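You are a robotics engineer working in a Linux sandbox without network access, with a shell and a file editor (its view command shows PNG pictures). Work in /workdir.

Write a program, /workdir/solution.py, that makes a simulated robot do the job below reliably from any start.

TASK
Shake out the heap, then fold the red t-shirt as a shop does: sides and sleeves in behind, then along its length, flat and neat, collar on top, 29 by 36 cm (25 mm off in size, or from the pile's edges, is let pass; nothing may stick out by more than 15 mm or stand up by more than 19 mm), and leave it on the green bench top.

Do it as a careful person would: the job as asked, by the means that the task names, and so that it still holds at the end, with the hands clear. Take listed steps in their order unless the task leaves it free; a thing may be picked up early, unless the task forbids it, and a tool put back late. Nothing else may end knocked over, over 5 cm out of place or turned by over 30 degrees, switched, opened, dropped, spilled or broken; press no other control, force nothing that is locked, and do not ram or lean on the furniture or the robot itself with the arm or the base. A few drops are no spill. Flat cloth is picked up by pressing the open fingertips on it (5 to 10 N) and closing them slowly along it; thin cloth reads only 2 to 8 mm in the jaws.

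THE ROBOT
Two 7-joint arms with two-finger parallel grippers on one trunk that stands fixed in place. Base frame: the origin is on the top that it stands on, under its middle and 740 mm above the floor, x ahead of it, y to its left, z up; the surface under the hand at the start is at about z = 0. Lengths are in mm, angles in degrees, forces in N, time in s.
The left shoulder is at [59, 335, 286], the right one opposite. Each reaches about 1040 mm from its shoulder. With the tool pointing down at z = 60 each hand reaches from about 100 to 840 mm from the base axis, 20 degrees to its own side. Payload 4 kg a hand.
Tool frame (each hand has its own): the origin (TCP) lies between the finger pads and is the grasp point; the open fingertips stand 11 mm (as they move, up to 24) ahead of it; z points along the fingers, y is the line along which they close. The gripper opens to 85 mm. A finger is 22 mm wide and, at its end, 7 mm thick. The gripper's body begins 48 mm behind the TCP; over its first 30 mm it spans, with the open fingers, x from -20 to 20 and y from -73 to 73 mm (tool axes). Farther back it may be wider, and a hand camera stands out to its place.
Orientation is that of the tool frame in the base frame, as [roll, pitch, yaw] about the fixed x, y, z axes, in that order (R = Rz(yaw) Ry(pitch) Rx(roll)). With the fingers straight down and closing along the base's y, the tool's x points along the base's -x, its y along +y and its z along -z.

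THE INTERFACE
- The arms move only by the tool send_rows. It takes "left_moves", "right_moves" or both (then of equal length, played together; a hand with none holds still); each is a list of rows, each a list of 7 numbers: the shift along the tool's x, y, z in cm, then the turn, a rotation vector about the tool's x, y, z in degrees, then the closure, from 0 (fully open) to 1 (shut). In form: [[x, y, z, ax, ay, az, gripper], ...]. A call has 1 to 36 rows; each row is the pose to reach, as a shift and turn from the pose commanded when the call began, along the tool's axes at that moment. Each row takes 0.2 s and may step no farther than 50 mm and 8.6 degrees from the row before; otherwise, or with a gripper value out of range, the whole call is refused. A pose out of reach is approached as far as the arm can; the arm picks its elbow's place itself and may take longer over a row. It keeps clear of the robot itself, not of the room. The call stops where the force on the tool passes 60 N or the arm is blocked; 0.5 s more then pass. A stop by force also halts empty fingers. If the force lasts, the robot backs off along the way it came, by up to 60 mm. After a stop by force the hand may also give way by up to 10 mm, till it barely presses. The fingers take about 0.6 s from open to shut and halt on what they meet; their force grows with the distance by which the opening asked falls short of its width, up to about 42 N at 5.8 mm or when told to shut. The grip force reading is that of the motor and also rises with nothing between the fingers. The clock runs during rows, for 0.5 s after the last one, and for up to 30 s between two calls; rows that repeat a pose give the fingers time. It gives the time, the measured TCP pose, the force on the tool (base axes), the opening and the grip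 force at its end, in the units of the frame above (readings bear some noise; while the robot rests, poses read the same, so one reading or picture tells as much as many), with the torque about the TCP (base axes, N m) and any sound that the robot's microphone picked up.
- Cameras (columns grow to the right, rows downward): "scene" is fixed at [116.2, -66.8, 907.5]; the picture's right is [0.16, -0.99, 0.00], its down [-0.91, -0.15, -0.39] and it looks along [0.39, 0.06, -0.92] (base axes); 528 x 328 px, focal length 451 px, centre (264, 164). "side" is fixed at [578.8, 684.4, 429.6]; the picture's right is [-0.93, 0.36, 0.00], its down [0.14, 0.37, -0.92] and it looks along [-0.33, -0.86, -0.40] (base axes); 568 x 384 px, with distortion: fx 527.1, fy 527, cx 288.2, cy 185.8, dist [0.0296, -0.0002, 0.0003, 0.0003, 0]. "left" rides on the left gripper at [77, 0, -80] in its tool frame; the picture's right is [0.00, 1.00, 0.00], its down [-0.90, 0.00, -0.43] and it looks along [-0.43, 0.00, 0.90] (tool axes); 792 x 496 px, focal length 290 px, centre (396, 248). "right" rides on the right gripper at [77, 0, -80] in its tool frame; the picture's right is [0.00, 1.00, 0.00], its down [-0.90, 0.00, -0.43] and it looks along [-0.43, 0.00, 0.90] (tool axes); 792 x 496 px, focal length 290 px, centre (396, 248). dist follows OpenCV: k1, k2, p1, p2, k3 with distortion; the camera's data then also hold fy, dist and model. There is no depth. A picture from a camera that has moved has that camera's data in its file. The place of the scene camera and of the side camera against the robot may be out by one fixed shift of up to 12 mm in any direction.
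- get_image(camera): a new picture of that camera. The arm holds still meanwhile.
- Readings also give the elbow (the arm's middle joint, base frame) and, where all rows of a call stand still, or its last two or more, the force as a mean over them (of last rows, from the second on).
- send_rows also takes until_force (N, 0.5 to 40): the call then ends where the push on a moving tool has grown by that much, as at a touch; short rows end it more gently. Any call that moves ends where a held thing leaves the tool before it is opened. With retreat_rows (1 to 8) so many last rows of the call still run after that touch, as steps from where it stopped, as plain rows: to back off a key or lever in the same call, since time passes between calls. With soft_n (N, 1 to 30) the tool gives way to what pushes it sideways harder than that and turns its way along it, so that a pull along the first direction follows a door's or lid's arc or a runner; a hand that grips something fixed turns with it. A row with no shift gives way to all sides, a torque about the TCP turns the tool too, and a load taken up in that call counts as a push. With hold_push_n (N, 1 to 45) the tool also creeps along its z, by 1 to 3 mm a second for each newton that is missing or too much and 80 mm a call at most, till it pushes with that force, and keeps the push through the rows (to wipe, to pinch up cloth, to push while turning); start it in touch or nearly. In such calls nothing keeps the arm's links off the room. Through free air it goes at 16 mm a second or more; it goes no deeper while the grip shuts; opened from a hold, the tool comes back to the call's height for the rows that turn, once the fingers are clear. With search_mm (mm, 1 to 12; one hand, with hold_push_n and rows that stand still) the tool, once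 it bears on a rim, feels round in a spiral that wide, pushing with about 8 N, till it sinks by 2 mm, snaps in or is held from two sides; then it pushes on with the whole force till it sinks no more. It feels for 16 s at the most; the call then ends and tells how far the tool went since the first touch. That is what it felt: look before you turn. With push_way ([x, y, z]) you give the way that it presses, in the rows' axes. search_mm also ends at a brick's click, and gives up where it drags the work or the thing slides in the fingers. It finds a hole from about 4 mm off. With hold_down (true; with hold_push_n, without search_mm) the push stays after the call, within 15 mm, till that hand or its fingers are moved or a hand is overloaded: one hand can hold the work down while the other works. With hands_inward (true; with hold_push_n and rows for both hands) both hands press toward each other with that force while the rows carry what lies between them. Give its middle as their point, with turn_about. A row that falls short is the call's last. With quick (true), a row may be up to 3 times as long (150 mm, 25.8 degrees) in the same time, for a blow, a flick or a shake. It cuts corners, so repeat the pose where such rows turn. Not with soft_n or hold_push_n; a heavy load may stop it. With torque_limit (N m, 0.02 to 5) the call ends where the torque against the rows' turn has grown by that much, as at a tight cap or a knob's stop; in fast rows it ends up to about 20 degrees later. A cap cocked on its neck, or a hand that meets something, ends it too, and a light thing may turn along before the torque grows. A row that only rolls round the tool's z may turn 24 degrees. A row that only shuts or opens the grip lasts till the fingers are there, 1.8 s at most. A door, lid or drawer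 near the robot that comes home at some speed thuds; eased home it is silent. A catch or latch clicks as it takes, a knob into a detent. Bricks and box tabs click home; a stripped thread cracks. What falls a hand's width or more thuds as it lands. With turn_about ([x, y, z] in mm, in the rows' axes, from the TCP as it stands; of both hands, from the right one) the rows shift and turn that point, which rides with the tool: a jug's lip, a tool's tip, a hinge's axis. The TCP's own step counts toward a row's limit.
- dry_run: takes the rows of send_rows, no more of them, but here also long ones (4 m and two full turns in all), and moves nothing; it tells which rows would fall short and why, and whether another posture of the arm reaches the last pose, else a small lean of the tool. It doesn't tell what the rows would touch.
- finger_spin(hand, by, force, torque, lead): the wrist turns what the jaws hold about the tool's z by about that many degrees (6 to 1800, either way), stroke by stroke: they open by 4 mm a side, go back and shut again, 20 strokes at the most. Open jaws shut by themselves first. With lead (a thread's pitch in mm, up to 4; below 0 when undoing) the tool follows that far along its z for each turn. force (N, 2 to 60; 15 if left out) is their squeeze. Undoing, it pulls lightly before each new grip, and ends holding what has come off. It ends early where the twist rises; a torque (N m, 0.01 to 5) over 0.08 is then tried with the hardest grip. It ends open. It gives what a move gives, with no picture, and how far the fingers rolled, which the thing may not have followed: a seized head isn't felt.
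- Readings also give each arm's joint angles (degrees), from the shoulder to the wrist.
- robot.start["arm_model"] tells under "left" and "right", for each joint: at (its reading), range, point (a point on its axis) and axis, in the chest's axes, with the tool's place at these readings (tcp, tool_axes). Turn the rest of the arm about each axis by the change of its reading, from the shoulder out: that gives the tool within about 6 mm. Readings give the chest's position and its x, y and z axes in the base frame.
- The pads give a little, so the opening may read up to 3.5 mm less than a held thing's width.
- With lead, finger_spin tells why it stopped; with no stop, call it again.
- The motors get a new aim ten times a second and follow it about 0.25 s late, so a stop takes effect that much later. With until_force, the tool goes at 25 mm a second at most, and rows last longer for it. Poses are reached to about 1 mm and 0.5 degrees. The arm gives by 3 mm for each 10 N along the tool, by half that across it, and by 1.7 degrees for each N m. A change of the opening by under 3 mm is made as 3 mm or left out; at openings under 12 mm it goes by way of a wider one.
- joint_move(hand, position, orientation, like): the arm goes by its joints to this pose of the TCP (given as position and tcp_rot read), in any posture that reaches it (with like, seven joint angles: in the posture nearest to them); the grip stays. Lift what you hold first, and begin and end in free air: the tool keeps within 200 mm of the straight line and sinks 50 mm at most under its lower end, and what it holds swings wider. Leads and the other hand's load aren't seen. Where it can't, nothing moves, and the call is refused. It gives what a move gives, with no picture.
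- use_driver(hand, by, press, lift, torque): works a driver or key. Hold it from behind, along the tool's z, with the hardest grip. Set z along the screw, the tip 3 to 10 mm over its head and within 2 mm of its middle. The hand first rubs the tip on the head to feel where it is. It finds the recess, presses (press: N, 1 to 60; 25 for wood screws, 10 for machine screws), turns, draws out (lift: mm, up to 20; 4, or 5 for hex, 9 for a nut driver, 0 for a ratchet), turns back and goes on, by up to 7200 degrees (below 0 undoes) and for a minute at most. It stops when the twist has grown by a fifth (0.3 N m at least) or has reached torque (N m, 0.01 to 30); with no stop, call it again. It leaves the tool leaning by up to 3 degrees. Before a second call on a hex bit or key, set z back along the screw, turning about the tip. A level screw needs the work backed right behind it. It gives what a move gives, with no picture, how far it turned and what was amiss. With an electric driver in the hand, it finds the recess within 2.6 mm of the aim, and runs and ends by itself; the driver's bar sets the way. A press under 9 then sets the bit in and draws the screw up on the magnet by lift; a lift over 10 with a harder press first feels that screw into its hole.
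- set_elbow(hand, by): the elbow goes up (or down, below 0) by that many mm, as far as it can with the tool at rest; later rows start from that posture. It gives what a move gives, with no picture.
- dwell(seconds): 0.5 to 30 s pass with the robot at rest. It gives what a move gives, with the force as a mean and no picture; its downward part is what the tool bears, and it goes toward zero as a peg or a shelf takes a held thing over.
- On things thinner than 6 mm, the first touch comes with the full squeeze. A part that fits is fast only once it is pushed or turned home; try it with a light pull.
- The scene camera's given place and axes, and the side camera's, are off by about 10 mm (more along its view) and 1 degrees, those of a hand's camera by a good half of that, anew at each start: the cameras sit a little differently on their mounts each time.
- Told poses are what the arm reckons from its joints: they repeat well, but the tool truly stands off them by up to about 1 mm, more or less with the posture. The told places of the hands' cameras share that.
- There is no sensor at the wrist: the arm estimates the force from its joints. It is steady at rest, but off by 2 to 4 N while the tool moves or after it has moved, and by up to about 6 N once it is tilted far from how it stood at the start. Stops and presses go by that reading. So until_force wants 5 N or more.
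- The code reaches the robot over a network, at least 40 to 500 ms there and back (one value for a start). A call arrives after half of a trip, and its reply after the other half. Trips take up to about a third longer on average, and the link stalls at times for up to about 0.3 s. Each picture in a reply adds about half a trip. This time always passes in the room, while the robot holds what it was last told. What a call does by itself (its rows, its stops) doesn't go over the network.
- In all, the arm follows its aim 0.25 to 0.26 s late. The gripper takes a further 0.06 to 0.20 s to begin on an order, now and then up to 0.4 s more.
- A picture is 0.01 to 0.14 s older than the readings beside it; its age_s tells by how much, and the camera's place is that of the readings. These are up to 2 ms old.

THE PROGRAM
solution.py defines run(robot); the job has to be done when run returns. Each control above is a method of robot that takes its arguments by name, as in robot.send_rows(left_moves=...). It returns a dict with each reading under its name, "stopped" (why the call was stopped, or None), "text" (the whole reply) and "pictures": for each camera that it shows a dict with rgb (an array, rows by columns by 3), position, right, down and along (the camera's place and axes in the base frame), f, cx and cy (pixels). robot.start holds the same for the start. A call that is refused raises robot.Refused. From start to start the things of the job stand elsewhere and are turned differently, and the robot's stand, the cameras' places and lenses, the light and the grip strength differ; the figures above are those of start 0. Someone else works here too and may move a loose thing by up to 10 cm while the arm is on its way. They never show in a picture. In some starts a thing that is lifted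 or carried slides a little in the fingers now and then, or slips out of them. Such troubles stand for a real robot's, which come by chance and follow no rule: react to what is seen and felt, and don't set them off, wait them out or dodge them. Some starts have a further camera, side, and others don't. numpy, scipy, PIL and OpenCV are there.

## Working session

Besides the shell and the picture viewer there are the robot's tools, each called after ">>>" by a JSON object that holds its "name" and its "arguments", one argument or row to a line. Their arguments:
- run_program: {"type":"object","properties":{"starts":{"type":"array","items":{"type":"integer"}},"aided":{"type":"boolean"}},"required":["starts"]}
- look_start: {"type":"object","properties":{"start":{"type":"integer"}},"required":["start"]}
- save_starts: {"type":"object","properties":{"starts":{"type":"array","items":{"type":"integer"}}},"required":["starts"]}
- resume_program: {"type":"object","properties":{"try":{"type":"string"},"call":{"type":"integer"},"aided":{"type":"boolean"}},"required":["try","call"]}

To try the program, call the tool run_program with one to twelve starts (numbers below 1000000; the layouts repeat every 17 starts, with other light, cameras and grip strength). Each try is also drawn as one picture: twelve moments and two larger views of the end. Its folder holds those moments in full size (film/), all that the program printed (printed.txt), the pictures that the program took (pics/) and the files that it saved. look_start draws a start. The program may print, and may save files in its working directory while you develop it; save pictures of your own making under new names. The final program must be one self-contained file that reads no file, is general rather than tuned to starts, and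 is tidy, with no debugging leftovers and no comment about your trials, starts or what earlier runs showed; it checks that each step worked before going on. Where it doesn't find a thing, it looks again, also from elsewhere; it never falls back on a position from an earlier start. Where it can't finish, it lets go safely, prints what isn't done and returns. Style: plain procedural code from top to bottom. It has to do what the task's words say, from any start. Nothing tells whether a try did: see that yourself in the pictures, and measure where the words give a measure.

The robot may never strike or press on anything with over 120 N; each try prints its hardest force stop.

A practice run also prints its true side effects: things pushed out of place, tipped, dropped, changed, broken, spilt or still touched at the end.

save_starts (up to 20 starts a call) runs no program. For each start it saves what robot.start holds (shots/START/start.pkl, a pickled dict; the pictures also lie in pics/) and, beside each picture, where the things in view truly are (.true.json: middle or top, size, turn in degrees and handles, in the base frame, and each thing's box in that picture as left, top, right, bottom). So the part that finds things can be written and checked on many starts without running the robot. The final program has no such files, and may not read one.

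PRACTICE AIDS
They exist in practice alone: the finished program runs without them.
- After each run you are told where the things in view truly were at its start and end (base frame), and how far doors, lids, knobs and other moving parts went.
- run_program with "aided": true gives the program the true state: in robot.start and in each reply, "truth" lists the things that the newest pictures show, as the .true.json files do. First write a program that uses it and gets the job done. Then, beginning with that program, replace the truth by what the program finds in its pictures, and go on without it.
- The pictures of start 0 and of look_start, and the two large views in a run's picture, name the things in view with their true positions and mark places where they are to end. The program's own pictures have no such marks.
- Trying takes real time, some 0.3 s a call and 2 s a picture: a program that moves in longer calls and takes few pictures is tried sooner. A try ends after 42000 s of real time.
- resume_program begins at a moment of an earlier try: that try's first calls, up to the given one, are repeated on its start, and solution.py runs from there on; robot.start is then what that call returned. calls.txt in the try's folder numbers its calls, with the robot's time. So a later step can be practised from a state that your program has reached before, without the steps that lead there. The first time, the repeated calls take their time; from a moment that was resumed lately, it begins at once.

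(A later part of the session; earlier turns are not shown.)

View /workdir/v/b.png

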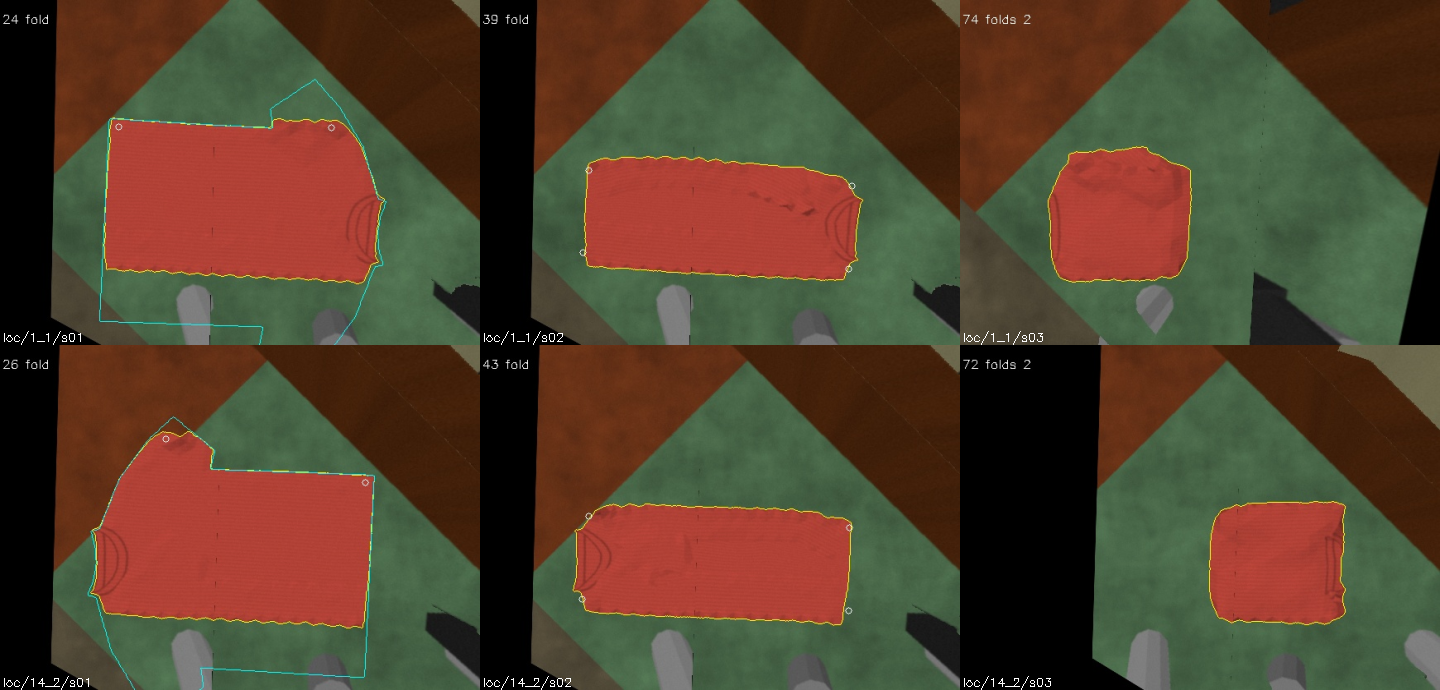

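```bash
cd /workdir && ls && wc -l src/* && cat build.sh && cat dev/m2.sh
```

```text
build.sh
dev
dev_solution.py
loc
pics
runs
shots
solution.py
src
start0
v
  357 src/a_motion.py
  241 src/b_vision.py
  275 src/c_shirt.py
  196 src/d_hands.py
   83 src/d_plans.py
  286 src/e_steps.py
   60 src/z_dev.py
 1498 total
#!/bin/bash
# dev build -> $1 (default dev_solution.py); "final" strips the DEV lines into solution.py
cd /workdir
if [ "$1" = final ]; then cat src/[a-y]_*.py | grep -v '#DEV$' > solution.py; else cat src/[a-z]_*.py > ${1:-dev_solution.py}; fi
#!/bin/bash
# m2.sh "layout seed" ... : run mocks two at a time, print short logs
cd /workdir; ./build.sh
printf '%s\n' "$@" | xargs -P2 -I{} sh -c 'set -- {}; OMP_NUM_THREADS=1 OPENBLAS_NUM_THREADS=1 python3 dev/mock.py dev_solution.py $1 $2 > loc/o_$1_$2.txt 2>&1'
for a in "$@"; do set -- $a; echo "######## $a"; grep -E '^(frame|joint_move|=====|TROUBLE|chord|fit|edge|side|strip|pile|front|TRIAL|pat |risk [0-9][0-9])' loc/$1_$2/log.txt | grep -v ^neck | cut -c1-${W:-150} | head -${N:-32}; grep -v holds loc/o_$1_$2.txt; done
```

```bash
cd /workdir && cat src/e_steps.py src/z_dev.py
```

```text
# ---------------------------------------------------------------- shaking out

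def corner_again(spot, pictures):
    """With a picture from just above it, find the corner at a spot once more."""
    mask = shirt_mask(pictures, footprint=True)
    if mask is not None:
        spots, _, sharpness = corners_of(mask)
        apart = np.linalg.norm(spots - spot, axis=1)
        k = (apart - 250 * sharpness).argmin()
        show("corner", pictures[-1:], [outline_of(mask)], [spot, spots[k]])  #DEV
        if apart[k] < 130:
            return spots[k]
    raise Trouble("the shirt is not where it was seen")


def take_heap(pictures, wanted):
    """Pinch a corner that stands out of the heap, or one of those wanted for each hand; gives the hand."""
    mask = shirt_mask(pictures, footprint=True)
    if mask is None:
        raise Trouble("the shirt is not in view")
    spots, inward, sharpness = corners_of(mask)
    merit = sharpness - np.maximum(70 - W["room"][cell_of(spots)], 0) / 100
    options = {hand: [(np.linalg.norm(spots - wanted[hand], axis=1) - 150 * merit).argmin()] if wanted
               else peaks_of(merit, 4) for hand in HANDS}
    costs = {hand: 0.1 * np.abs(np.linalg.norm(spots[picks] - W["shoulder"][hand], axis=1) - 450) - 100 * merit[picks]
             for hand, picks in options.items()}
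    hand = min(HANDS, key=lambda hand: costs[hand].min())
    travel({hand: pose(at(place_of(hand), 330), lean=(0, 0), play=60), OTHER[hand]: park(OTHER[hand])})
    choices = [{hand: (spots[k], inward[k])} for k in options[hand]]
    spots, _ = reach(plan_reach(choices, costs[hand], height=190, crosswise=10))
    pinch({hand: corner_again(spots[hand], pictures + check_unmoved(spots, mask))}, 1.0 if wanted else 3.0)
    return hand


def take_tail(holder, height):
    """Shake the shirt from one hand, draw it out along the lane, and pinch its far end with the other hand."""
    lane, hand, side = W["lanes"][holder], OTHER[holder], SIDE[holder]
    W["middle"] = lane["origin"]  #DEV
    top, end = spot_in(lane, 0, -side * 200, 850), spot_in(lane, 0, side * 420, height)
    carry({holder: pose(at(place_of(holder), max(place_of(holder)[2], 300)), play=40), hand: park(hand)},
          {holder: pose(top, azimuth(holder, top), lean=(0, 0), play=60)})
    shake(holder)
    raise_elbows(50)
    halfway = at((top + end) / 2, height + 90)
    carry({holder: pose(halfway, azimuth(holder, halfway), play=40)},
          {holder: pose(end, azimuth(holder, end), play=60), hand: perch(lane, hand, 0, -side * 170, 380, -1)})
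    pictures, end = [shoot(hand)], place_of(holder)[:2]
    mask = shirt_mask(pictures)
    if mask is None:
        raise Trouble("the shirt's end is not in view")
    spots, inward, sharpness = corners_of(mask)
    k = ((end - spots) @ lane["axes"][1] * side + 250 * sharpness).argmax()
    show("tail", pictures, [outline_of(mask)], [spots[k]])  #DEV
    line = heading(end - spots[k])
    reach(plan_reach([{hand: (spots[k], line + np.clip(wrap(inward[k] - line), -50, 50))}], [0], crosswise=10))
    pinch({hand: corner_again(spots[k], pictures + [shoot(hand)])}, 1.0)
    return np.linalg.norm(place_of(hand) - place_of(holder))


def shake_out(pictures, wanted=None):
    """Work from end to end of the shirt till it hangs by two far corners, and lay it down; gives where."""
    holder = take_heap(pictures, wanted)
    for turn, enough in enumerate((620, 540, 500, 0)):
        span = take_tail(holder, 400 if turn else 180)
        log("chord", round(span), W["reply"][holder + "_gripper_width"])  #DEV
        if span > enough and (turn or W["reply"][holder + "_gripper_width"] < 5.5):
            frame = W["diagonals"][0]
            carry(*plan_diagonal(frame, span, DIAGONALS[0])["ways"][:2])
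            span = stretch(frame, span - 10)
            if span > 560 or not enough:
                frame = W["diagonals"][int(span < DIAGONALS[1] + 20)]
                lay_down(frame, span)
                return frame
        travel(both(W["lanes"][holder], 0, 250, min(span - 60, 400), lean=(0, 0), play=60))
        move({holder: pose(place_of(holder) + [0, 0, 4], opening=70), "rows": 3})
        holder = OTHER[holder]


# ---------------------------------------------------------------- folding

def open_side(shirt, mask):
    """The side, if any, by which the shirt is best lifted: the grips at its top and hem, where the collar will then
    lie, and whether the grips are on the line of the fold."""
    spots, _, sharpness = corners_of(mask)
    inner = cv2.erode(mask, disc(8))

    def corner_near(point):
        return spots[np.argmin(np.linalg.norm(spots - placed(shirt["fit"], point), axis=1) - 150 * sharpness)]

    options = []
    for side in (1, -1):
        (top, top_seen), (hem, hem_seen) = [locate(shirt, p * [side, 1]) for p in (SHOULDER_GRIP, HEM_GRIP)]
        top_seen, hem_seen = top_seen * inner[cell_of(top)], hem_seen * inner[cell_of(hem)]
        cuff = corner_near(CUFF_CORNER * [side, 1])
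        top = top if top_seen > 0.5 else cuff
        hem = hem if hem_seen > 0.5 else corner_near(HEM_CORNER * [side, 1])
        turn = wrap(W["frames"][-side]["angle"] + 90 - heading((hem - top) * side))
        log("side", side, round(top_seen, 2), round(hem_seen, 2), "turn", round(turn))  #DEV
        if np.linalg.norm(top - hem) > 300 and abs(turn) < 125:
            options.append(dict(top=top, hem=hem, cuff=cuff, collar=-side, merit=top_seen + hem_seen - abs(turn) / 150,
                                exact=min(top_seen, hem_seen) > 0.5 and shirt["share"] > 0.75))
    return max(options, key=lambda option: option["merit"], default=None)


def hang_by_side(side, mask):
    """Lift the shirt by one side, shake it and lay it on its other face, with that side folded in; gives where."""
    frame, span = W["frames"][side["collar"]], np.linalg.norm(side["top"] - side["hem"])
    show("hang", W["pictures"], [outline_of(mask), placed(W["shirt"]["fit"], OUTLINE)], [side["top"], side["hem"]])  #DEV
    spots, ways = reach(plan_hang(frame, *(side["top"], side["hem"])[::side["collar"]]))
    check_unmoved(spots, mask)
    pinch(spots)
    carry(*ways[:2])
    lay_down(frame, span + 8 if side["exact"] else stretch(suited(frame, span), span - 10))
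    return frame


def folded_edge(shirt, mask, frame, leeway):
    """If one side lies folded in as it should and the other sleeve isn't caught under the body: which side is still
    open, the two ends of the folded edge, and how much nearer to the middle it is than half the width."""
    fit = shirt["fit"]
    side = np.sign(direction(fit[0]) @ frame["axes"][0])
    across, down = ((shirt["near"] - fit[1:]) @ axes_of(fit[0]).T).T
    middle = (down > 90) & (down < LENGTH - 40)
    if middle.sum() < 70:
        return None
    edge = np.polyfit(down[middle], across[middle], 1)
    ends = np.array([(np.polyval(edge, d), d) for d in (SHOULDER_GRIP[1], HEM_GRIP[1])])
    off, bow = ends[:, 0] * side + WIDTH / 2, np.abs(across - np.polyval(edge, down))[middle].max()
    sleeve = mask[cell_of(placed(fit, [side * (254 - 3 * leeway), 170]))]
    log("edge", I(off), "bow", round(bow), "share", round(shirt["share"], 2), "M", 135 + max([x for x in range(150, 380, 2) if mask[cell_of(placed(fit, [side * x, 170]))]], default=0))  #DEV
    if not sleeve or shirt["share"] < 0.8 or max(np.abs(off - 4).max(), np.ptp(off), 1.5 * bow) > 22 + leeway:
        return None
    return side, placed(fit, ends), off.mean()


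def fold_side(shirt, edge, mask):
    """Fold the open side and its sleeve in, parallel to the folded one."""
    side, ends, off = edge
    way = direction(heading(ends[1] - ends[0]) + 90 * side)
    sleeve = np.linspace(*[locate(shirt, point * [side, 1])[0] for point in (SLEEVE_ROOT, CUFF_CORNER)], 40)
    free = (mask[cell_of(sleeve - 16 * way)] > 0) & (sleeve @ W["bench"]["axes"][0] < W["bench"]["wall"] - 45)
    spots = np.array([sleeve[np.nonzero(free)[0].max(initial=0)], locate(shirt, HEM_CORNER * [side, 1])[0]])
    show("fold", W["pictures"], [outline_of(mask), placed(shirt["fit"], OUTLINE)], spots)  #DEV
    spots, ways = reach(plan_side(spots, ends[0] - way * (WIDTH - 4 - off / 3), way))
    check_unmoved(spots, mask)
    pinch(spots, 0, way)
    carry(*ways[:3])
    move(*ways[3:])


def measure(mask, toward):
    """The box round the folded shirt: its axes (the first one nearest to toward), the outline in them, its bounds."""
    points = spaced(outline_of(mask), 4.0)[0]
    angles = heading(toward) + np.arange(-20, 20, 0.25)
    angle = min(angles, key=lambda a: np.prod(np.diff(np.percentile(points @ axes_of(a).T, [6, 94], axis=0), axis=0)))
    points = points @ axes_of(angle).T
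    return axes_of(angle), points, np.percentile(points, [6, 94], axis=0)


def is_neat(mask, down, length, leeway):
    """Whether the folded shirt has about this length and the right width, with nothing sticking out at its sides."""
    _, points, (low, high) = measure(mask, down)
    out = max(low[1] - points[:, 1].min(), points[:, 1].max() - high[1])
    log("strip" if length > 500 else "pile", I((np.ptp(points[:, 0]), high[1] - low[1])), I(low - points.min(0)), I(points.max(0) - high), "widths", [round(np.ptp(np.r_[0, np.diff(points[np.abs(points[:, 0] - high[0] + a) < 12, 1]).cumsum()])) for a in range(int(high[0] - low[0]) - 70, 0, -70)])  #DEV
    return max(abs(np.ptp(points[:, 0]) - length) - 24, abs(high[1] - low[1] - WIDTH) - 22, out - 14) < leeway


def pat(hands, spots, slant):
    """Press the open fingertips down on two spots, if the arms are free to; they come down on this slant."""
    ways, risk, _ = ease([{hand: pose(at(spot + shift, height)) for hand, spot in zip(hands, spots)}
                          for shift, height in ((-slant, 60), (0, 8), (0, 60))])
    log("pat", I(spots), round(risk))  #DEV
    if risk < MOST_RISK / 2:
        move(*ways)


def fold_length(mask, down):
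    """Roll the collar end over till the shoulders lie on the hem, and pat the pile flat."""
    axes, points, (low, high) = measure(mask, down)
    shoulders, waist = [points[np.abs(points[:, 0] - along) < 25, 1] for along in (low[0] + 80, high[0] - 60)]
    lanes = shoulders.min() + INSET, shoulders.max() - INSET
    tops = np.array([(points[np.abs(points[:, 1] - lane) < 8, 0].min(), lane) for lane in lanes])
    hem = np.array([high[0], (waist.min() + waist.max()) / 2])
    ends = hem + (tops - tops.mean(0)) * [-1, 1]
    show("fold", W["pictures"], [outline_of(mask)], np.vstack([tops, ends]) @ axes)  #DEV
    spots, ways = reach(plan_length(tops @ axes, ends @ axes, axes[0]))
    check_unmoved(spots, mask)
    pinch(spots, 0, axes[0])
    carry(*ways[:3])
    move(*ways[3:])
    snap("side", "scene")  #DEV
    for pair in PATS:
        pat(spots, (hem + pair) @ axes, 25 * axes[0] * (pair[0, 0] > -50))
        snap("side")  #DEV


# ---------------------------------------------------------------- the job

def find_shirt(pictures, frame):
    """The shirt's mask and the pictures that show it, from farther to either side if need be."""
    for aside in (300, -300, None):
        mask = shirt_mask(pictures)
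        if mask is not None:
            return mask, pictures
        if aside:
            pictures = look(frame, aside)
    raise Trouble("the shirt is not in view")


def take_step(job, mask, pictures, leeway):
    """Do what the shirt's state calls for; the job notes where it was laid, how often it is folded, how sure it is
    that its front is up, and how often it was hung up or could not be handled."""
    if job["folds"] and job["stuck"] < 2 and is_neat(mask, job["down"], LENGTH, 8 + leeway):
        job["folds"] = 2
        return fold_length(mask, job["down"])
    shirt = read_shirt(mask, job["frame"]) if job["laid"] and job["stuck"] < 2 and job["hangs"] < 7 else None
    W["shirt"] = shirt  #DEV
    job["folds"], wanted = 0, None
    if shirt:
        edge, band = folded_edge(shirt, mask, job["frame"], leeway / 2), neckline(shirt, pictures)
        if edge and band is None:
            band = neckline(shirt, look(job["frame"], (shirt["fit"][1:] - job["frame"]["origin"]) @ job["frame"]["axes"][1] / 2))
        front = job["front"] + (0.001 if band is None else band)
        log("front", round(front, 3))  #DEV
        if edge and front < 0 and job["stuck"] < 1:
            job.update(folds=1, down=direction(shirt["fit"][0] + 90))
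            return fold_side(shirt, edge, mask)
        side = open_side(shirt, mask)
        if side and W["frames"][side["collar"]]["cost"] < W["frames"][-side["collar"]]["cost"] + DEV_PICKY + 3 * leeway:
            job["frame"], job["hangs"] = hang_by_side(side, mask), job["hangs"] + (1 if side["exact"] else 2)
            job["front"] = 0 if band is None else -np.clip(front, -0.02, 0.02) / 2
            return None
        wanted = side and dict(zip(HANDS[::side["collar"]], (side["hem"], side["cuff"])))
    show("no fit", pictures, [outline_of(mask)])  #DEV
    job.update(laid=False, hangs=0, front=0)
    job.update(frame=shake_out(pictures, wanted), laid=True)


def fold_shirt(pictures):
    """Look and take a step till the shirt is folded; gives what is still amiss.

    An untidy fold is begun anew while there is time for that; later, a round is carried through as it comes.
    """
    job = dict(frame=W["diagonals"][0], laid=False, folds=0, down=np.zeros(2), front=0, hangs=0, stuck=0)
    if hasattr(type(W["robot"]), "preset") and (preset := W["robot"].preset(W)): job.update(frame=preset, laid=True); pictures = None  #DEV
    while job["stuck"] < 5:
        late, frame = W["reply"]["clock"] > PATIENCE, job["frame"]
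        try:
            if W["reply"]["clock"] > DEV_CLOCK and not job["folds"]: break  #DEV
            aside = 175 * job["down"] @ frame["axes"][1] if job["folds"] == 2 else 0
            mask, pictures = find_shirt(pictures or look(frame, aside), frame)
            W["pictures"] = pictures; snap("side", "scene") if job["laid"] else None; log("=====", {k: job[k] for k in ("folds", "hangs", "stuck")}, W["reply"]["clock"]); show(f"folds {job['folds']}", pictures, [outline_of(mask)]) if job["folds"] == 2 else None  #DEV
            if job["folds"] == 2 and np.ptp(outline_of(mask) @ job["down"]) < 450:
                pile = shirt_mask(pictures, footprint=True, height=8.0)
                if pile is not None and is_neat(pile, job["down"], PILE_LENGTH, 0):
                    return None
                if late or DEV_ONCE:
                    break
            if W["reply"]["clock"] > 1.7 * PATIENCE and not job["folds"]:
                break
            take_step(job, mask, pictures, 25 if late else 12 * DEV_ONCE)
            job["stuck"] = 0
        except (Trouble, W["robot"].Refused) as trouble:
            log("TROUBLE", trouble)  #DEV
            job["stuck"] += 1 if isinstance(trouble, OutOfReach) else 0.5
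            let_go()
        pictures = None
    return ("the shirt is not folded", "the shirt is not folded along its length",
            "the folded shirt is not as neat as asked")[job["folds"]]


def run(robot):
    W.clear()
    W.update(robot=robot, reply=robot.start, cast={}, fix={})
    load_arms(robot.start)
    try:
        pictures = survey()
        W["lanes"] = {hand: plan_lane(hand) for hand in HANDS}
        W["frames"] = {collar: plan_frame(collar) for collar in (1, -1)}
        W["diagonals"] = [plan_frame(0, span) for span in DIAGONALS]
        amiss = fold_shirt(pictures)
    except (Trouble, robot.Refused) as trouble:
        amiss = f"the shirt is not folded ({trouble})"
    print(f"Not done: {amiss}." if amiss else "The shirt is shaken out and folded.")


import sys, time  #DEV
def log(*a):  #DEV
    with open("log.txt", "a") as f: print(*a, file=f)  #DEV
def truth(r=None):  #DEV
    t = [t for t in (r or W["reply"]).get("truth", []) if "shirt" in t["name"]]  #DEV
    return t[0] if t else None  #DEV
I = lambda a: np.round(a).astype(int).tolist()  #DEV
def report(call, options, missed):  #DEV
    r = W["reply"]; f = sys._getframe(2)  #DEV
    while f.f_code.co_name in ("move", "play", "carry"): f = f.f_back  #DEV
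    log(f"#{f.f_code.co_name}:{f.f_lineno} rows {len(list(call.values())[0])} clock {r['clock']} dt {r['clock'] - W.get('c0', 0):.1f} real {time.time() - W.get('t0', time.time()):.0f} miss {missed:.0f} {options or ''} {r['stopped'] or ''}")  #DEV
    if missed > 10 or r["stopped"] or f.f_code.co_name == "pinch": log("    text", [l[:300] for l in r["text"].split("\n") if not l.startswith(("left", "right", "chest", "truth", "clock"))][:6])  #DEV
    W["c0"], W["t0"] = r["clock"], time.time()  #DEV
    for k in call:  #DEV
        h = k[:-6]; log("   ", h[0], I(W["state"][h]), "F", r[h + "_force"], "w", r[h + "_gripper_width"], "q", I(r[h + "_joint angles"]))  #DEV
    t = truth()  #DEV
    if t: log("    T", I(t["own_corners"]), I(t["neck"]), t["lies_open"], t["top_z"])  #DEV
def topview(pictures):  #DEV
    ims = np.array([sample(p, np.ascontiguousarray(p["rgb"]), GRID, 2.0) for p in pictures]); c, b = evidence(pictures)  #DEV
    near = np.array([1e6 / (((GRID - np.float32(p["position"][:2])) ** 2).sum(-1) + p["position"][2] ** 2) for p in pictures]) * ((c + b > .5) + .01 * (ims.max(-1) > 0))  #DEV
    return np.ascontiguousarray(np.take_along_axis(ims, near.argmax(0)[None, ..., None], 0)[0])  #DEV
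def show(name, pictures, lines=(), dots=()):  #DEV
    im = topview(pictures); px = lambda p: np.round((np.asarray(p)[..., ::-1] - CORNER[::-1]) / CELL).astype(np.int32)  #DEV
    for l, col in zip(lines, [(255, 255, 0), (0, 255, 255), (255, 255, 255), (255, 0, 255)] * 3): cv2.polylines(im, [px(l)], True, col)  #DEV
    for d in dots: cv2.circle(im, tuple(px(d[:2]).tolist()), 4, (255, 255, 255), 1)  #DEV
    cx, cy = cell_of(W.get("middle", [380, 0])); im = np.ascontiguousarray(im[max(cx - 210, 0):cx + 210, max(cy - 290, 0):cy + 290][::-1, ::-1, ::-1])  #DEV
    W["shown"] = W.get("shown", 0) + 1; cv2.putText(im, f"{W['reply']['clock']:.0f} {name}", (2, 28), 0, .5, (255, 255, 255)); cv2.imwrite(f"s{W['shown']:02d}.jpg", im)  #DEV
def why(ways):  #DEV
    out, body, rows = [], {}, dict(zip(HANDS, trace(ways).swapaxes(0, 1)))  #DEV
    for h in HANDS:  #DEV
        p, t = tool_poses(h, rows[h]); q, b, s = [a[0] for a in follow(h, p[None], t.as_matrix()[None])]; lo, hi = W["arm"][h]["limits"]; m = np.minimum(q - lo, hi - q); g = room_gaps(b); body[h] = b  #DEV
        if s.max() > 4: k = s.argmax(); out.append(f"{h} short {s[k]:.0f} row {k} at {I(rows[h][k])} q {I(q[k])}")  #DEV
        if m.min() < 4: k = m.min(1).argmin(); out.append(f"{h} joint {m[k].argmin() + 1} {m.min():.0f} row {k} at {I(rows[h][k])}")  #DEV
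        if g.min() < 14: k = g.argmin(); out.append(f"{h} room {g[k]:.0f} row {k} at {I(rows[h][k])}")  #DEV
    a = np.linalg.norm(body["left"][:, :, None] - body["right"][:, None], axis=-1) - ARM_RADII[:, None] - ARM_RADII  #DEV
    if a.min() < 16: k = np.unravel_index(a.argmin(), a.shape); out.append(f"arms {a.min():.0f} row/balls {I(k)} at {I(rows['left'][k[0]])} {I(rows['right'][k[0]])}")  #DEV
    return "; ".join(out)  #DEV
DEV_PICKY, DEV_ONCE, DEV_CLOCK = 100, True, 400  #DEV
def snap(*cams):  #DEV
    if hasattr(type(W["robot"]), "savefilm"): return  #DEV
    for c in cams:  #DEV
        if c in W["robot"].start["pictures"]:  #DEV
            t = truth(W["robot"].get_image(camera=c))  #DEV
            if t and c == "scene": log("    TS", t)  #DEV
def trials(frame, span):  #DEV
    if W.get("tried") or not 560 < span < 625 or frame["span"] > 650 or hasattr(type(W["robot"]), "savefilm") and not __import__("os").environ.get("TRIALS"): return  #DEV
    W["tried"] = 1; V = [(300, 3, 3), (200, 5, 4), (300, 3, 4), (200, 3, 2), (250, 2, 3), (300, 4, 3)]  #DEV
    for i in (0, 3):  #DEV
        L, n, m = V[(i + int(W["bench"]["wall"] + 25) // 50 + (W["bench"]["left"] > 700)) % 6]; f = dict(frame, limits={h: min(400, x) for h, x in frame["limits"].items()})  #DEV
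        try:  #DEV
            carry(dict(both(f, 400 - L, HANG_HEIGHT, span - 18), speed=150), dict(both(f, 400 - L, HANG_HEIGHT, span - 18), rows=3))  #DEV
            carry(dict(both(f, 400, HANG_HEIGHT, span), speed=700, rows=n), dict(both(f, 400, 390, span), speed=700, rows=m), both(f, 100, 90, span), dict(both(f, 10, 8, span), speed=130), quick=True)  #DEV
            t = truth(); log("TRIAL", (L, n, m), I(list(f["limits"].values())), t and I(depth_in(f, np.array(t["own_corners"])[:, :2]))); snap("scene", "side")  #DEV
            carry(both(f, 330, 360, span - 18), hanging(frame, span - 18))  #DEV
        except Trouble as e:  #DEV
            log("TRIAL failed", e)  #DEV
            if not all(map(holds, HANDS)): raise  #DEV
    carry(hanging(frame, span - 18)); shake(*HANDS)  #DEV
```

```bash
cd /workdir && cat src/a_motion.py
```

```text
"""Shake out a heaped t-shirt and fold it as a shop does, with two arms and their hand cameras."""
import contextlib
import itertools

import cv2
import numpy as np
from scipy.optimize import least_squares
from scipy.spatial import cKDTree
from scipy.spatial.transform import Rotation as Rot

HANDS = ("left", "right")
OTHER = {"left": "right", "right": "left"}
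SIDE = {"left": 1, "right": -1}
UPPER_ARM, FOREARM, WRIST_TO_TIPS, SHOULDER_HEIGHT = 420.8, 314.3, 331.0, 286.0
# Balls that cover a gripper, its camera and the wrist: tool x, y, z and radius.
HAND_BALLS = np.array([[0, 0, 8, 14], [0, 45, -60, 28], [0, -45, -60, 28], [0, 0, -100, 44], [80, 0, -82, 22],
                       [-45, 0, -110, 24], [55, 24, -155, 26], [55, -24, -155, 26], [0, 0, -170, 46],
                       [0, 0, -240, 52], [0, 0, -310, 56]], float)
ARM_RADII = np.r_[HAND_BALLS[:, 3], 50, 50, 50, 58, 52, 52, 52]
JOINT_MARGINS, JOINT_WEIGHTS, MOST_RISK = np.array([8, 8, 8, 4, 8, 5, 10]), np.array([1, 1, 1, 3, 1, 1, 1]), 24

# What is known of the robot and the room, and the last readings.
W = {}


class Trouble(Exception):
    """A step did not work out."""


class OutOfReach(Trouble):
    """A step can't be done where the shirt lies."""


def unit(v):
    return np.asarray(v, float) / max(np.linalg.norm(v), 1e-9)


def heading(v):
    return np.degrees(np.arctan2(v[1], v[0]))


def direction(angle):
    return np.array([np.cos(np.radians(angle)), np.sin(np.radians(angle))])


def axes_of(angle):
    """Rows: the direction at this angle, and the one to its left."""
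    return np.array([direction(angle), direction(angle + 90)])


def wrap(angle):
    return (angle + 180) % 360 - 180


def at(xy, z):
    return np.array([xy[0], xy[1], z], float)


# ---------------------------------------------------------------- arms
# A hand's state: the place of its fingertips (3), the way in which its camera stands out (yaw), the opening,
# and its lean (2) beyond the tilt that the arm needs at that place.

def load_arms(start):
    W["arm"], W["shoulder"], W["state"] = {}, {}, {}
    chest = np.array(start["chest position"], float)
    for hand in HANDS:
        model = start["arm_model"][hand]
        axes = np.array([unit(a) for a in model["axis"]])
        points = np.array(model["point"]) + chest
        W["arm"][hand] = dict(at=np.array(model["at"]), limits=np.array(model["range"]).T, axes=axes, points=points,
                              skew=np.array([np.cross(np.eye(3), a) for a in axes]), tcp=model["tcp"] + chest,
                              tool=Rot.from_matrix(np.array(model["tool_axes"]).T).as_matrix())
        W["shoulder"][hand] = points[0, :2]
        sync(hand)


def forward(hand, q):
    """Tool place and axes, and the joints' places and axes, for a stack of postures."""
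    arm = W["arm"][hand]
    a = np.radians(q - arm["at"])[..., None, None]
    turns = np.eye(3) + np.sin(a) * arm["skew"] + (1 - np.cos(a)) * (arm["skew"] @ arm["skew"])
    links = np.diff(np.vstack([arm["points"], arm["tcp"]]), axis=0)
    for j in range(1, 7):
        turns[:, j] = turns[:, j - 1] @ turns[:, j]
    ends = arm["points"][0] + np.cumsum((turns @ links[..., None])[..., 0], axis=1)
    joints = np.concatenate([np.broadcast_to(arm["points"][0], (len(q), 1, 3)), ends[:, :6]], axis=1)
    return ends[:, 6], turns[:, 6] @ arm["tool"], joints, (turns @ arm["axes"][..., None])[..., 0]


def cover(place, turn, joints):
    shoulder, elbow, wrist = joints[:, 1:2], joints[:, 3:4], joints[:, 5:6]
    return np.concatenate([place[:, None] + HAND_BALLS[:, :3] @ turn.transpose(0, 2, 1),
                           wrist + (elbow - wrist) * np.array([.25, .5, .75, 1])[:, None],
                           elbow + (shoulder - elbow) * np.array([.25, .5, .75])[:, None]], axis=1)


def follow(hand, places, turns):
    """Postures that the arm takes along several paths, the balls that cover it, and how far it falls short."""
    low, high = W["arm"][hand]["limits"]
    q = np.tile(np.array(W["reply"][hand + "_joint angles"], float), (len(places), 1))
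    place, turn, joints, axes = forward(hand, q)
    postures, balls, short = [], [], []
    for k in range(places.shape[1]):
        for step in range(3):
            d = turns[:, k] @ turn.transpose(0, 2, 1)
            error = np.c_[(places[:, k] - place) / 300, (d - d.transpose(0, 2, 1))[:, [2, 0, 1], [1, 2, 0]] / 2]
            if step == 2:
                break
            jac = np.concatenate([np.cross(axes, place[:, None] - joints) / 300, axes], axis=2)
            jac = jac * ((q > low) & (q < high) | (step == 0))[..., None]
            dq = jac @ np.linalg.solve(jac.transpose(0, 2, 1) @ jac + 1e-3 * np.eye(6), error[..., None])
            q = np.clip(q + np.clip(np.degrees(dq[..., 0]), -25, 25), low, high)
            place, turn, joints, axes = forward(hand, q)
        postures.append(q)
        balls.append(cover(place, turn, joints))
        short.append(300 * np.linalg.norm(error, axis=1))
    return np.stack(postures, 1), np.stack(balls, 1), np.stack(short, 1)


def tilt_for(hand, places):
    """The least tilt of the fingers (a rotation vector) that leaves the arm at ease and the wrist off the wall."""
    out = places[:, :2] - W["shoulder"][hand]
    reach = np.linalg.norm(out, axis=1)[:, None]
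    tilts = np.arange(-35, 120, 1.0)
    a = reach - WRIST_TO_TIPS * np.sin(np.radians(tilts))
    b = places[:, 2:] + WRIST_TO_TIPS * np.cos(np.radians(tilts)) - SHOULDER_HEIGHT
    span = np.hypot(a, b)
    bend = np.arccos(np.clip((span ** 2 - UPPER_ARM ** 2 - FOREARM ** 2) / (2 * UPPER_ARM * FOREARM), -1, 1))
    lift = np.arctan2(a, b) - np.arctan2(FOREARM * np.sin(bend), UPPER_ARM + FOREARM * np.cos(bend))
    wrist = 180 - tilts - np.degrees(lift + bend)
    strain = ((np.maximum(span - 700, 0) / 3) ** 2 + (np.maximum(275 - span, 0) / 3) ** 2
              + np.maximum(wrist - 100, 0) ** 2 + np.maximum(12 - wrist, 0) ** 2 + (np.maximum(90 - a, 0) / 10) ** 2)
    cost = strain + 2 * np.abs(tilts)
    weight = np.exp(cost.min(1, keepdims=True) - cost)
    tilt = np.c_[out[:, 1], -out[:, 0]] / reach * ((weight * tilts).sum(1) / weight.sum(1))[:, None]
    if "bench" in W:
        back, left = W["bench"]["axes"]
        need = np.clip((places[:, :2] @ back - W["bench"]["wall"] + 130) / 3, -90, 32)
        tilt -= np.maximum(need + tilt @ left, 0)[:, None] * left
    return tilt


def tips_ahead(opening):
    """How far the fingertips stand ahead of the TCP."""
    return 11 + 53 * (np.cos(np.arcsin((opening / 2 - 5.1) / 57)) - 0.755)


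def tips_offset(turns, opening):
    """From the TCP to the middle between the fingertips, taken at the height of their lowest corner."""
    axes = turns.as_matrix()
    sag = 8 * np.abs(axes[..., 2, 0:1]) + opening / 2 * np.abs(axes[..., 2, 1:2])
    return axes[..., 2] * tips_ahead(opening) - sag * [0, 0, 1]


def tool_poses(hand, states):
    places, index = np.unique(states[:, :3].round(3), axis=0, return_inverse=True)
    lean = np.c_[tilt_for(hand, places)[index.ravel()] + states[:, 5:7], np.zeros(len(states))]
    upright = Rot.from_euler("xz", np.c_[np.full(len(states), 180), states[:, 3]], degrees=True)
    turns = Rot.from_rotvec(lean, degrees=True) * upright
    return states[:, :3] - tips_offset(turns, states[:, 4:5]), turns


def azimuth(hand, place):
    return heading(np.asarray(place[:2]) - W["shoulder"][hand])


def sync(hand):
    """Take the hand's state from its readings."""
    reply = W["reply"]
    turn = Rot.from_euler("xyz", reply[hand + "_tcp_rot"], degrees=True)
    z = turn.apply([0, 0, 1])
    opening = W["state"][hand][4] if hand in W["state"] else min(reply[hand + "_gripper_width"], 85)
    place = reply[hand + "_position"] + tips_offset(turn, opening)
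    lean = unit(np.cross([0, 0, -1], z)) * np.degrees(np.arccos(np.clip(-z[2], -1, 1)))
    yaw = heading((Rot.from_rotvec(-lean, degrees=True) * turn).apply([1, 0, 0]))
    near = azimuth(hand, place) - SIDE[hand] * reply[hand + "_joint angles"][6]
    W["state"][hand] = np.r_[place, near + wrap(yaw - near), opening, lean[:2] - tilt_for(hand, place[None])[0]]


def place_of(hand):
    return W["state"][hand][:3].copy()


def pose(place=None, yaw=None, opening=None, lean=None, play=0):
    """A hand's goal; what is left out stays as it is, and the place may shift by about the play if need be."""
    goal = np.r_[np.full(7, np.nan), play]
    for part, value in ((slice(0, 3), place), (3, yaw), (4, opening), (slice(5, 7), lean)):
        if value is not None:
            goal[part] = value
    return goal


# A way is a dict of goals by hand, maybe with a speed or a number of rows.

def goals_of(ways):
    """The present states of both hands, and then their goals in each way."""
    return np.array([[np.r_[W["state"][hand], 0] for hand in HANDS]]
                    + [[way.get(hand, pose()) for hand in HANDS] for way in ways])


def filled(goals):
    states = goals[..., :7].copy()
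    for k in range(1, states.shape[-3]):
        states[..., k, :, :] = np.where(np.isnan(states[..., k, :, :]), states[..., k - 1, :, :], states[..., k, :, :])
    return states


def pacing(ways, quick=False, parts=12):
    """For each row that it takes to go through the ways, the share that each of their goals has in it."""
    states, fine = filled(goals_of(ways)), np.linspace(0, 1, parts + 1)
    between = states[:-1, None] + fine[:, None, None] * np.diff(states, axis=0)[:, None]
    speeds, need = np.array([(way.get("speed", 235), way.get("rows", 1) / parts) for way in ways]).T[..., None]
    for k, hand in enumerate(HANDS):
        places, turns = tool_poses(hand, between[:, :, k].reshape(-1, 7))
        angles = np.r_[np.degrees((turns[:-1].inv() * turns[1:]).magnitude()), 0].reshape(len(ways), -1)[:, :-1]
        lengths = np.linalg.norm(np.diff(places.reshape(len(ways), -1, 3), axis=1), axis=2)
        need = np.maximum(need, np.maximum(angles / (20 if quick else 7.4), 5 * lengths / speeds))
    phases = []
    for k, steps in enumerate(need):
        clock, count = np.r_[0, np.cumsum(steps)], int(np.ceil(steps.sum() - 0.02))
        phases.extend(k + np.interp(np.linspace(0, clock[-1], count + 1)[1:], clock, fine))
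    return np.maximum(1 - np.abs(np.array(phases)[:, None] - np.arange(len(ways) + 1)), 0)


def trace(ways, quick=False, parts=12):
    """Row by row states of both hands."""
    return np.tensordot(pacing(ways, quick, parts), filled(goals_of(ways)), 1)


def room_gaps(balls):
    """Least clearance between an arm and the walls, the things past the bench's end, the post and the arms' feet."""
    x, y, z = balls[..., 0], balls[..., 1], balls[..., 2]
    gaps = np.hypot(x + 0.2 * np.maximum(z - 90, 0), y) - np.where(z < 150, 65, 25)
    for foot in W["shoulder"].values():
        apart = np.hypot(np.hypot(x - foot[0], y - foot[1]), np.maximum(z - SHOULDER_HEIGHT, 0)) - 50
        gaps[..., :-3] = np.minimum(gaps, apart)[..., :-3]
    gaps[..., 1:] = np.minimum(gaps, z)[..., 1:]
    if "bench" in W:
        bench = W["bench"]
        back, left = np.moveaxis(balls[..., :2] @ bench["axes"].T, -1, 0)
        gaps = np.minimum(gaps, np.minimum(bench["wall"] - back, left - bench["right"]))
        for past, height in ((80, 100), (200, 350)):
            gaps = np.minimum(gaps, np.hypot(np.maximum(bench["left"] + past - left, 0), np.maximum(z - height, 0)))
    return (gaps - ARM_RADII).min(-1)


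def rehearse(traces):
    """For each row of several traces, by how much (in mm or degrees) the arms would fall short, or come nearer to
    a joint's end, to the room or to each other than is safe. What is too near already counts if it gets nearer."""
    start = np.broadcast_to(goals_of([])[..., :7], (len(traces), 1, 2, 7))
    traces, faults, bodies = np.concatenate([start, traces], axis=1), [], []
    for k, hand in enumerate(HANDS):
        paths, index = np.unique(traces[:, :, k].round(3), axis=0, return_inverse=True)
        places, turns = tool_poses(hand, paths.reshape(-1, 7))
        q, body, short = follow(hand, places.reshape(len(paths), -1, 3), turns.as_matrix().reshape(len(paths), -1, 3, 3))
        low, high = W["arm"][hand]["limits"]
        ends = np.maximum(JOINT_MARGINS - np.minimum(q - low, high - q), 0) @ JOINT_WEIGHTS
        faults += [fault[index.ravel()] for fault in (2 * short - 3, ends, 16 - room_gaps(body))]
        bodies.append(body[index.ravel()].astype(np.float32))
    squares = [(body ** 2).sum(-1) for body in bodies]
    apart = np.sqrt(np.abs(squares[0][..., None] + squares[1][..., None, :] - 2 * bodies[0] @ bodies[1].swapaxes(2, 3)))
    faults = np.maximum(np.stack(faults + [18 - (apart - ARM_RADII[:, None] - ARM_RADII).min((2, 3))], -1), 0)
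    return np.maximum(faults[:, 1:] - faults[:, :1], 0)


def ease(ways):
    """Turn and lean the hands, and shift the goals that have play, as little as lets the arms get through.

    Gives the new ways, the risk that is left, and a measure of how much was changed.
    """
    goals, shares = goals_of(ways), pacing(ways)
    states, give = filled(goals), np.zeros(goals.shape)
    travelled = np.linalg.norm(np.diff(states[..., :2], axis=0), axis=-1)
    free = np.maximum(np.minimum(travelled / 100, 1), states[1:, :, 2] > 150) * ~np.isnan(goals[1:, :, :7]).all(-1)
    give[1:, :, [3, 5, 6]] = (free * (free > 0.3))[..., None] * [12, 8, 8]
    give[..., :2], give[..., 2] = goals[..., 7:] / 5, np.minimum(goals[..., 7], states[..., 2] - 100) / 5
    pressing = (states[..., 2] < 4) & (states[..., 4] > 0)
    tilts = np.stack([tilt_for(hand, states[:, k, :3]) for k, hand in enumerate(HANDS)], 1)

    def outcome(xs):
        change = np.zeros((len(xs),) + goals.shape)
        change[:, give > 0] = xs * give[give > 0]
        turned = np.cumsum(change[..., :7] * [0, 0, 0, 1, 0, 1, 1], axis=1)
        varied = filled(goals + change * (np.arange(8) < 3)) + turned
        faults = rehearse(np.einsum("rk,nkhs->nrhs", shares, varied))
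        askew = ((tilts + varied[..., 5:7]) * np.moveaxis(direction(varied[..., 3]), 0, -1)).sum(-1)[:, pressing]
        aslant = np.maximum(np.linalg.norm(varied[:, 1:, :, 5:7], axis=-1) - 20, 0).reshape(len(xs), -1)
        strain = np.c_[xs, (turned[..., [3, 5, 6]] / [20, 12, 12]).reshape(len(xs), -1), 1.5 * askew, aslant / 3]
        return varied, faults, strain

    def errors(xs):
        _, faults, strain = outcome(xs)
        return np.c_[faults.reshape(len(xs), -1), strain]

    def slopes(x):
        tried = errors(x + 0.1 * np.eye(len(x) + 1, len(x), -1))
        return (tried[1:] - tried[0]).T / 0.1

    x = np.zeros((give > 0).sum())
    (varied,), (faults,), (strain,) = outcome(x[None])
    if len(x) and faults.max(0).sum() > (MOST_RISK - 4 if all("eased" in way for way in ways) else 3):
        x = least_squares(lambda x: errors(x[None])[0], x, slopes, ftol=0.02, max_nfev=14).x
        (varied,), (faults,), (strain,) = outcome(x[None])
    ways = [dict(way, eased=True, **dict(zip(HANDS, np.c_[state, [0, 0]]))) for way, state in zip(ways, varied[1:])]
    return ways, faults.max(0).sum(), np.linalg.norm(strain)


def choose(plans, costs=0):
    """The best of several lists of ways: its index, its eased ways, its risk and how awkward it is."""
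    traces = [trace(ways) for ways in plans]
    lengths = np.array([len(rows) for rows in traces])
    faults = rehearse(np.array([rows[np.minimum(np.arange(lengths.max()), len(rows) - 1)] for rows in traces]))
    costs, found = lengths / 2 + costs, []
    for k in np.argsort(costs + np.sqrt((faults ** 2).sum((1, 2))) / 3)[:8]:
        ways, risk, strain = ease(plans[k])
        found.append(dict(index=k, ways=ways, risk=risk, bother=4 * max(risk - 3, 0) + 2 * strain))
        if risk < 5 and strain < 6:
            break
    log("choose of", len(plans), [(int(f["index"]), round(f["bother"]), round(f["risk"])) for f in found], why(min(found, key=lambda plan: costs[plan["index"]] + plan["bother"])["ways"]))  #DEV
    return min(found, key=lambda plan: costs[plan["index"]] + plan["bother"])


def play(rows, **options):
    """Send a trace; it is trouble if it doesn't run to its end."""
    hands = [k for k, hand in enumerate(HANDS) if not np.allclose(rows[:, k], W["state"][hand])]
    for first in range(0, len(rows) if hands else 0, 36):
        call, ends = {}, {}
        for k in hands:
            hand, states = HANDS[k], rows[first:first + 36, k]
            places, turns = tool_poses(hand, np.vstack([W["state"][hand], states]))
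            back = turns[0].inv()
            call[hand + "_moves"] = np.c_[back.apply(places[1:] - places[0]) / 10,
                                          (back * turns[1:]).as_rotvec(degrees=True),
                                          np.clip(1 - states[:, 4] / 85, 0, 1)].tolist()
            ends[hand] = states[-1].copy(), places[-1]
        reply = W["reply"] = W["robot"].send_rows(**call, **options)
        missed = 0
        for hand, (state, place) in ends.items():
            if not reply["stopped"]:
                W["state"][hand] = state
            elif reply[hand + "_gripper_width"] > 16 or W["state"][hand][4] > 0:
                W["state"][hand][4] = min(reply[hand + "_gripper_width"], 85)
            miss = np.linalg.norm(place - reply[hand + "_position"])
            missed = max(missed, miss)
            if reply["stopped"] or miss > 15 or miss > 5 and state[2] > 100 and state[4] > 0:
                sync(hand)
        report(call, options, missed)  #DEV
        if reply["stopped"] or missed > 30:
            raise Trouble(reply["stopped"] or "an arm fell short")


def move(*ways, quick=False):
    ways, risk, strain = ease(ways)
    log("risk", round(risk), "strain", round(strain, 1), why(ways)) if risk > 2 or strain > 1 else None  #DEV
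    if risk > MOST_RISK:
        raise Trouble("the way is not free")
    play(trace(ways, quick, 96), **({"quick": True} if quick else {}))
```

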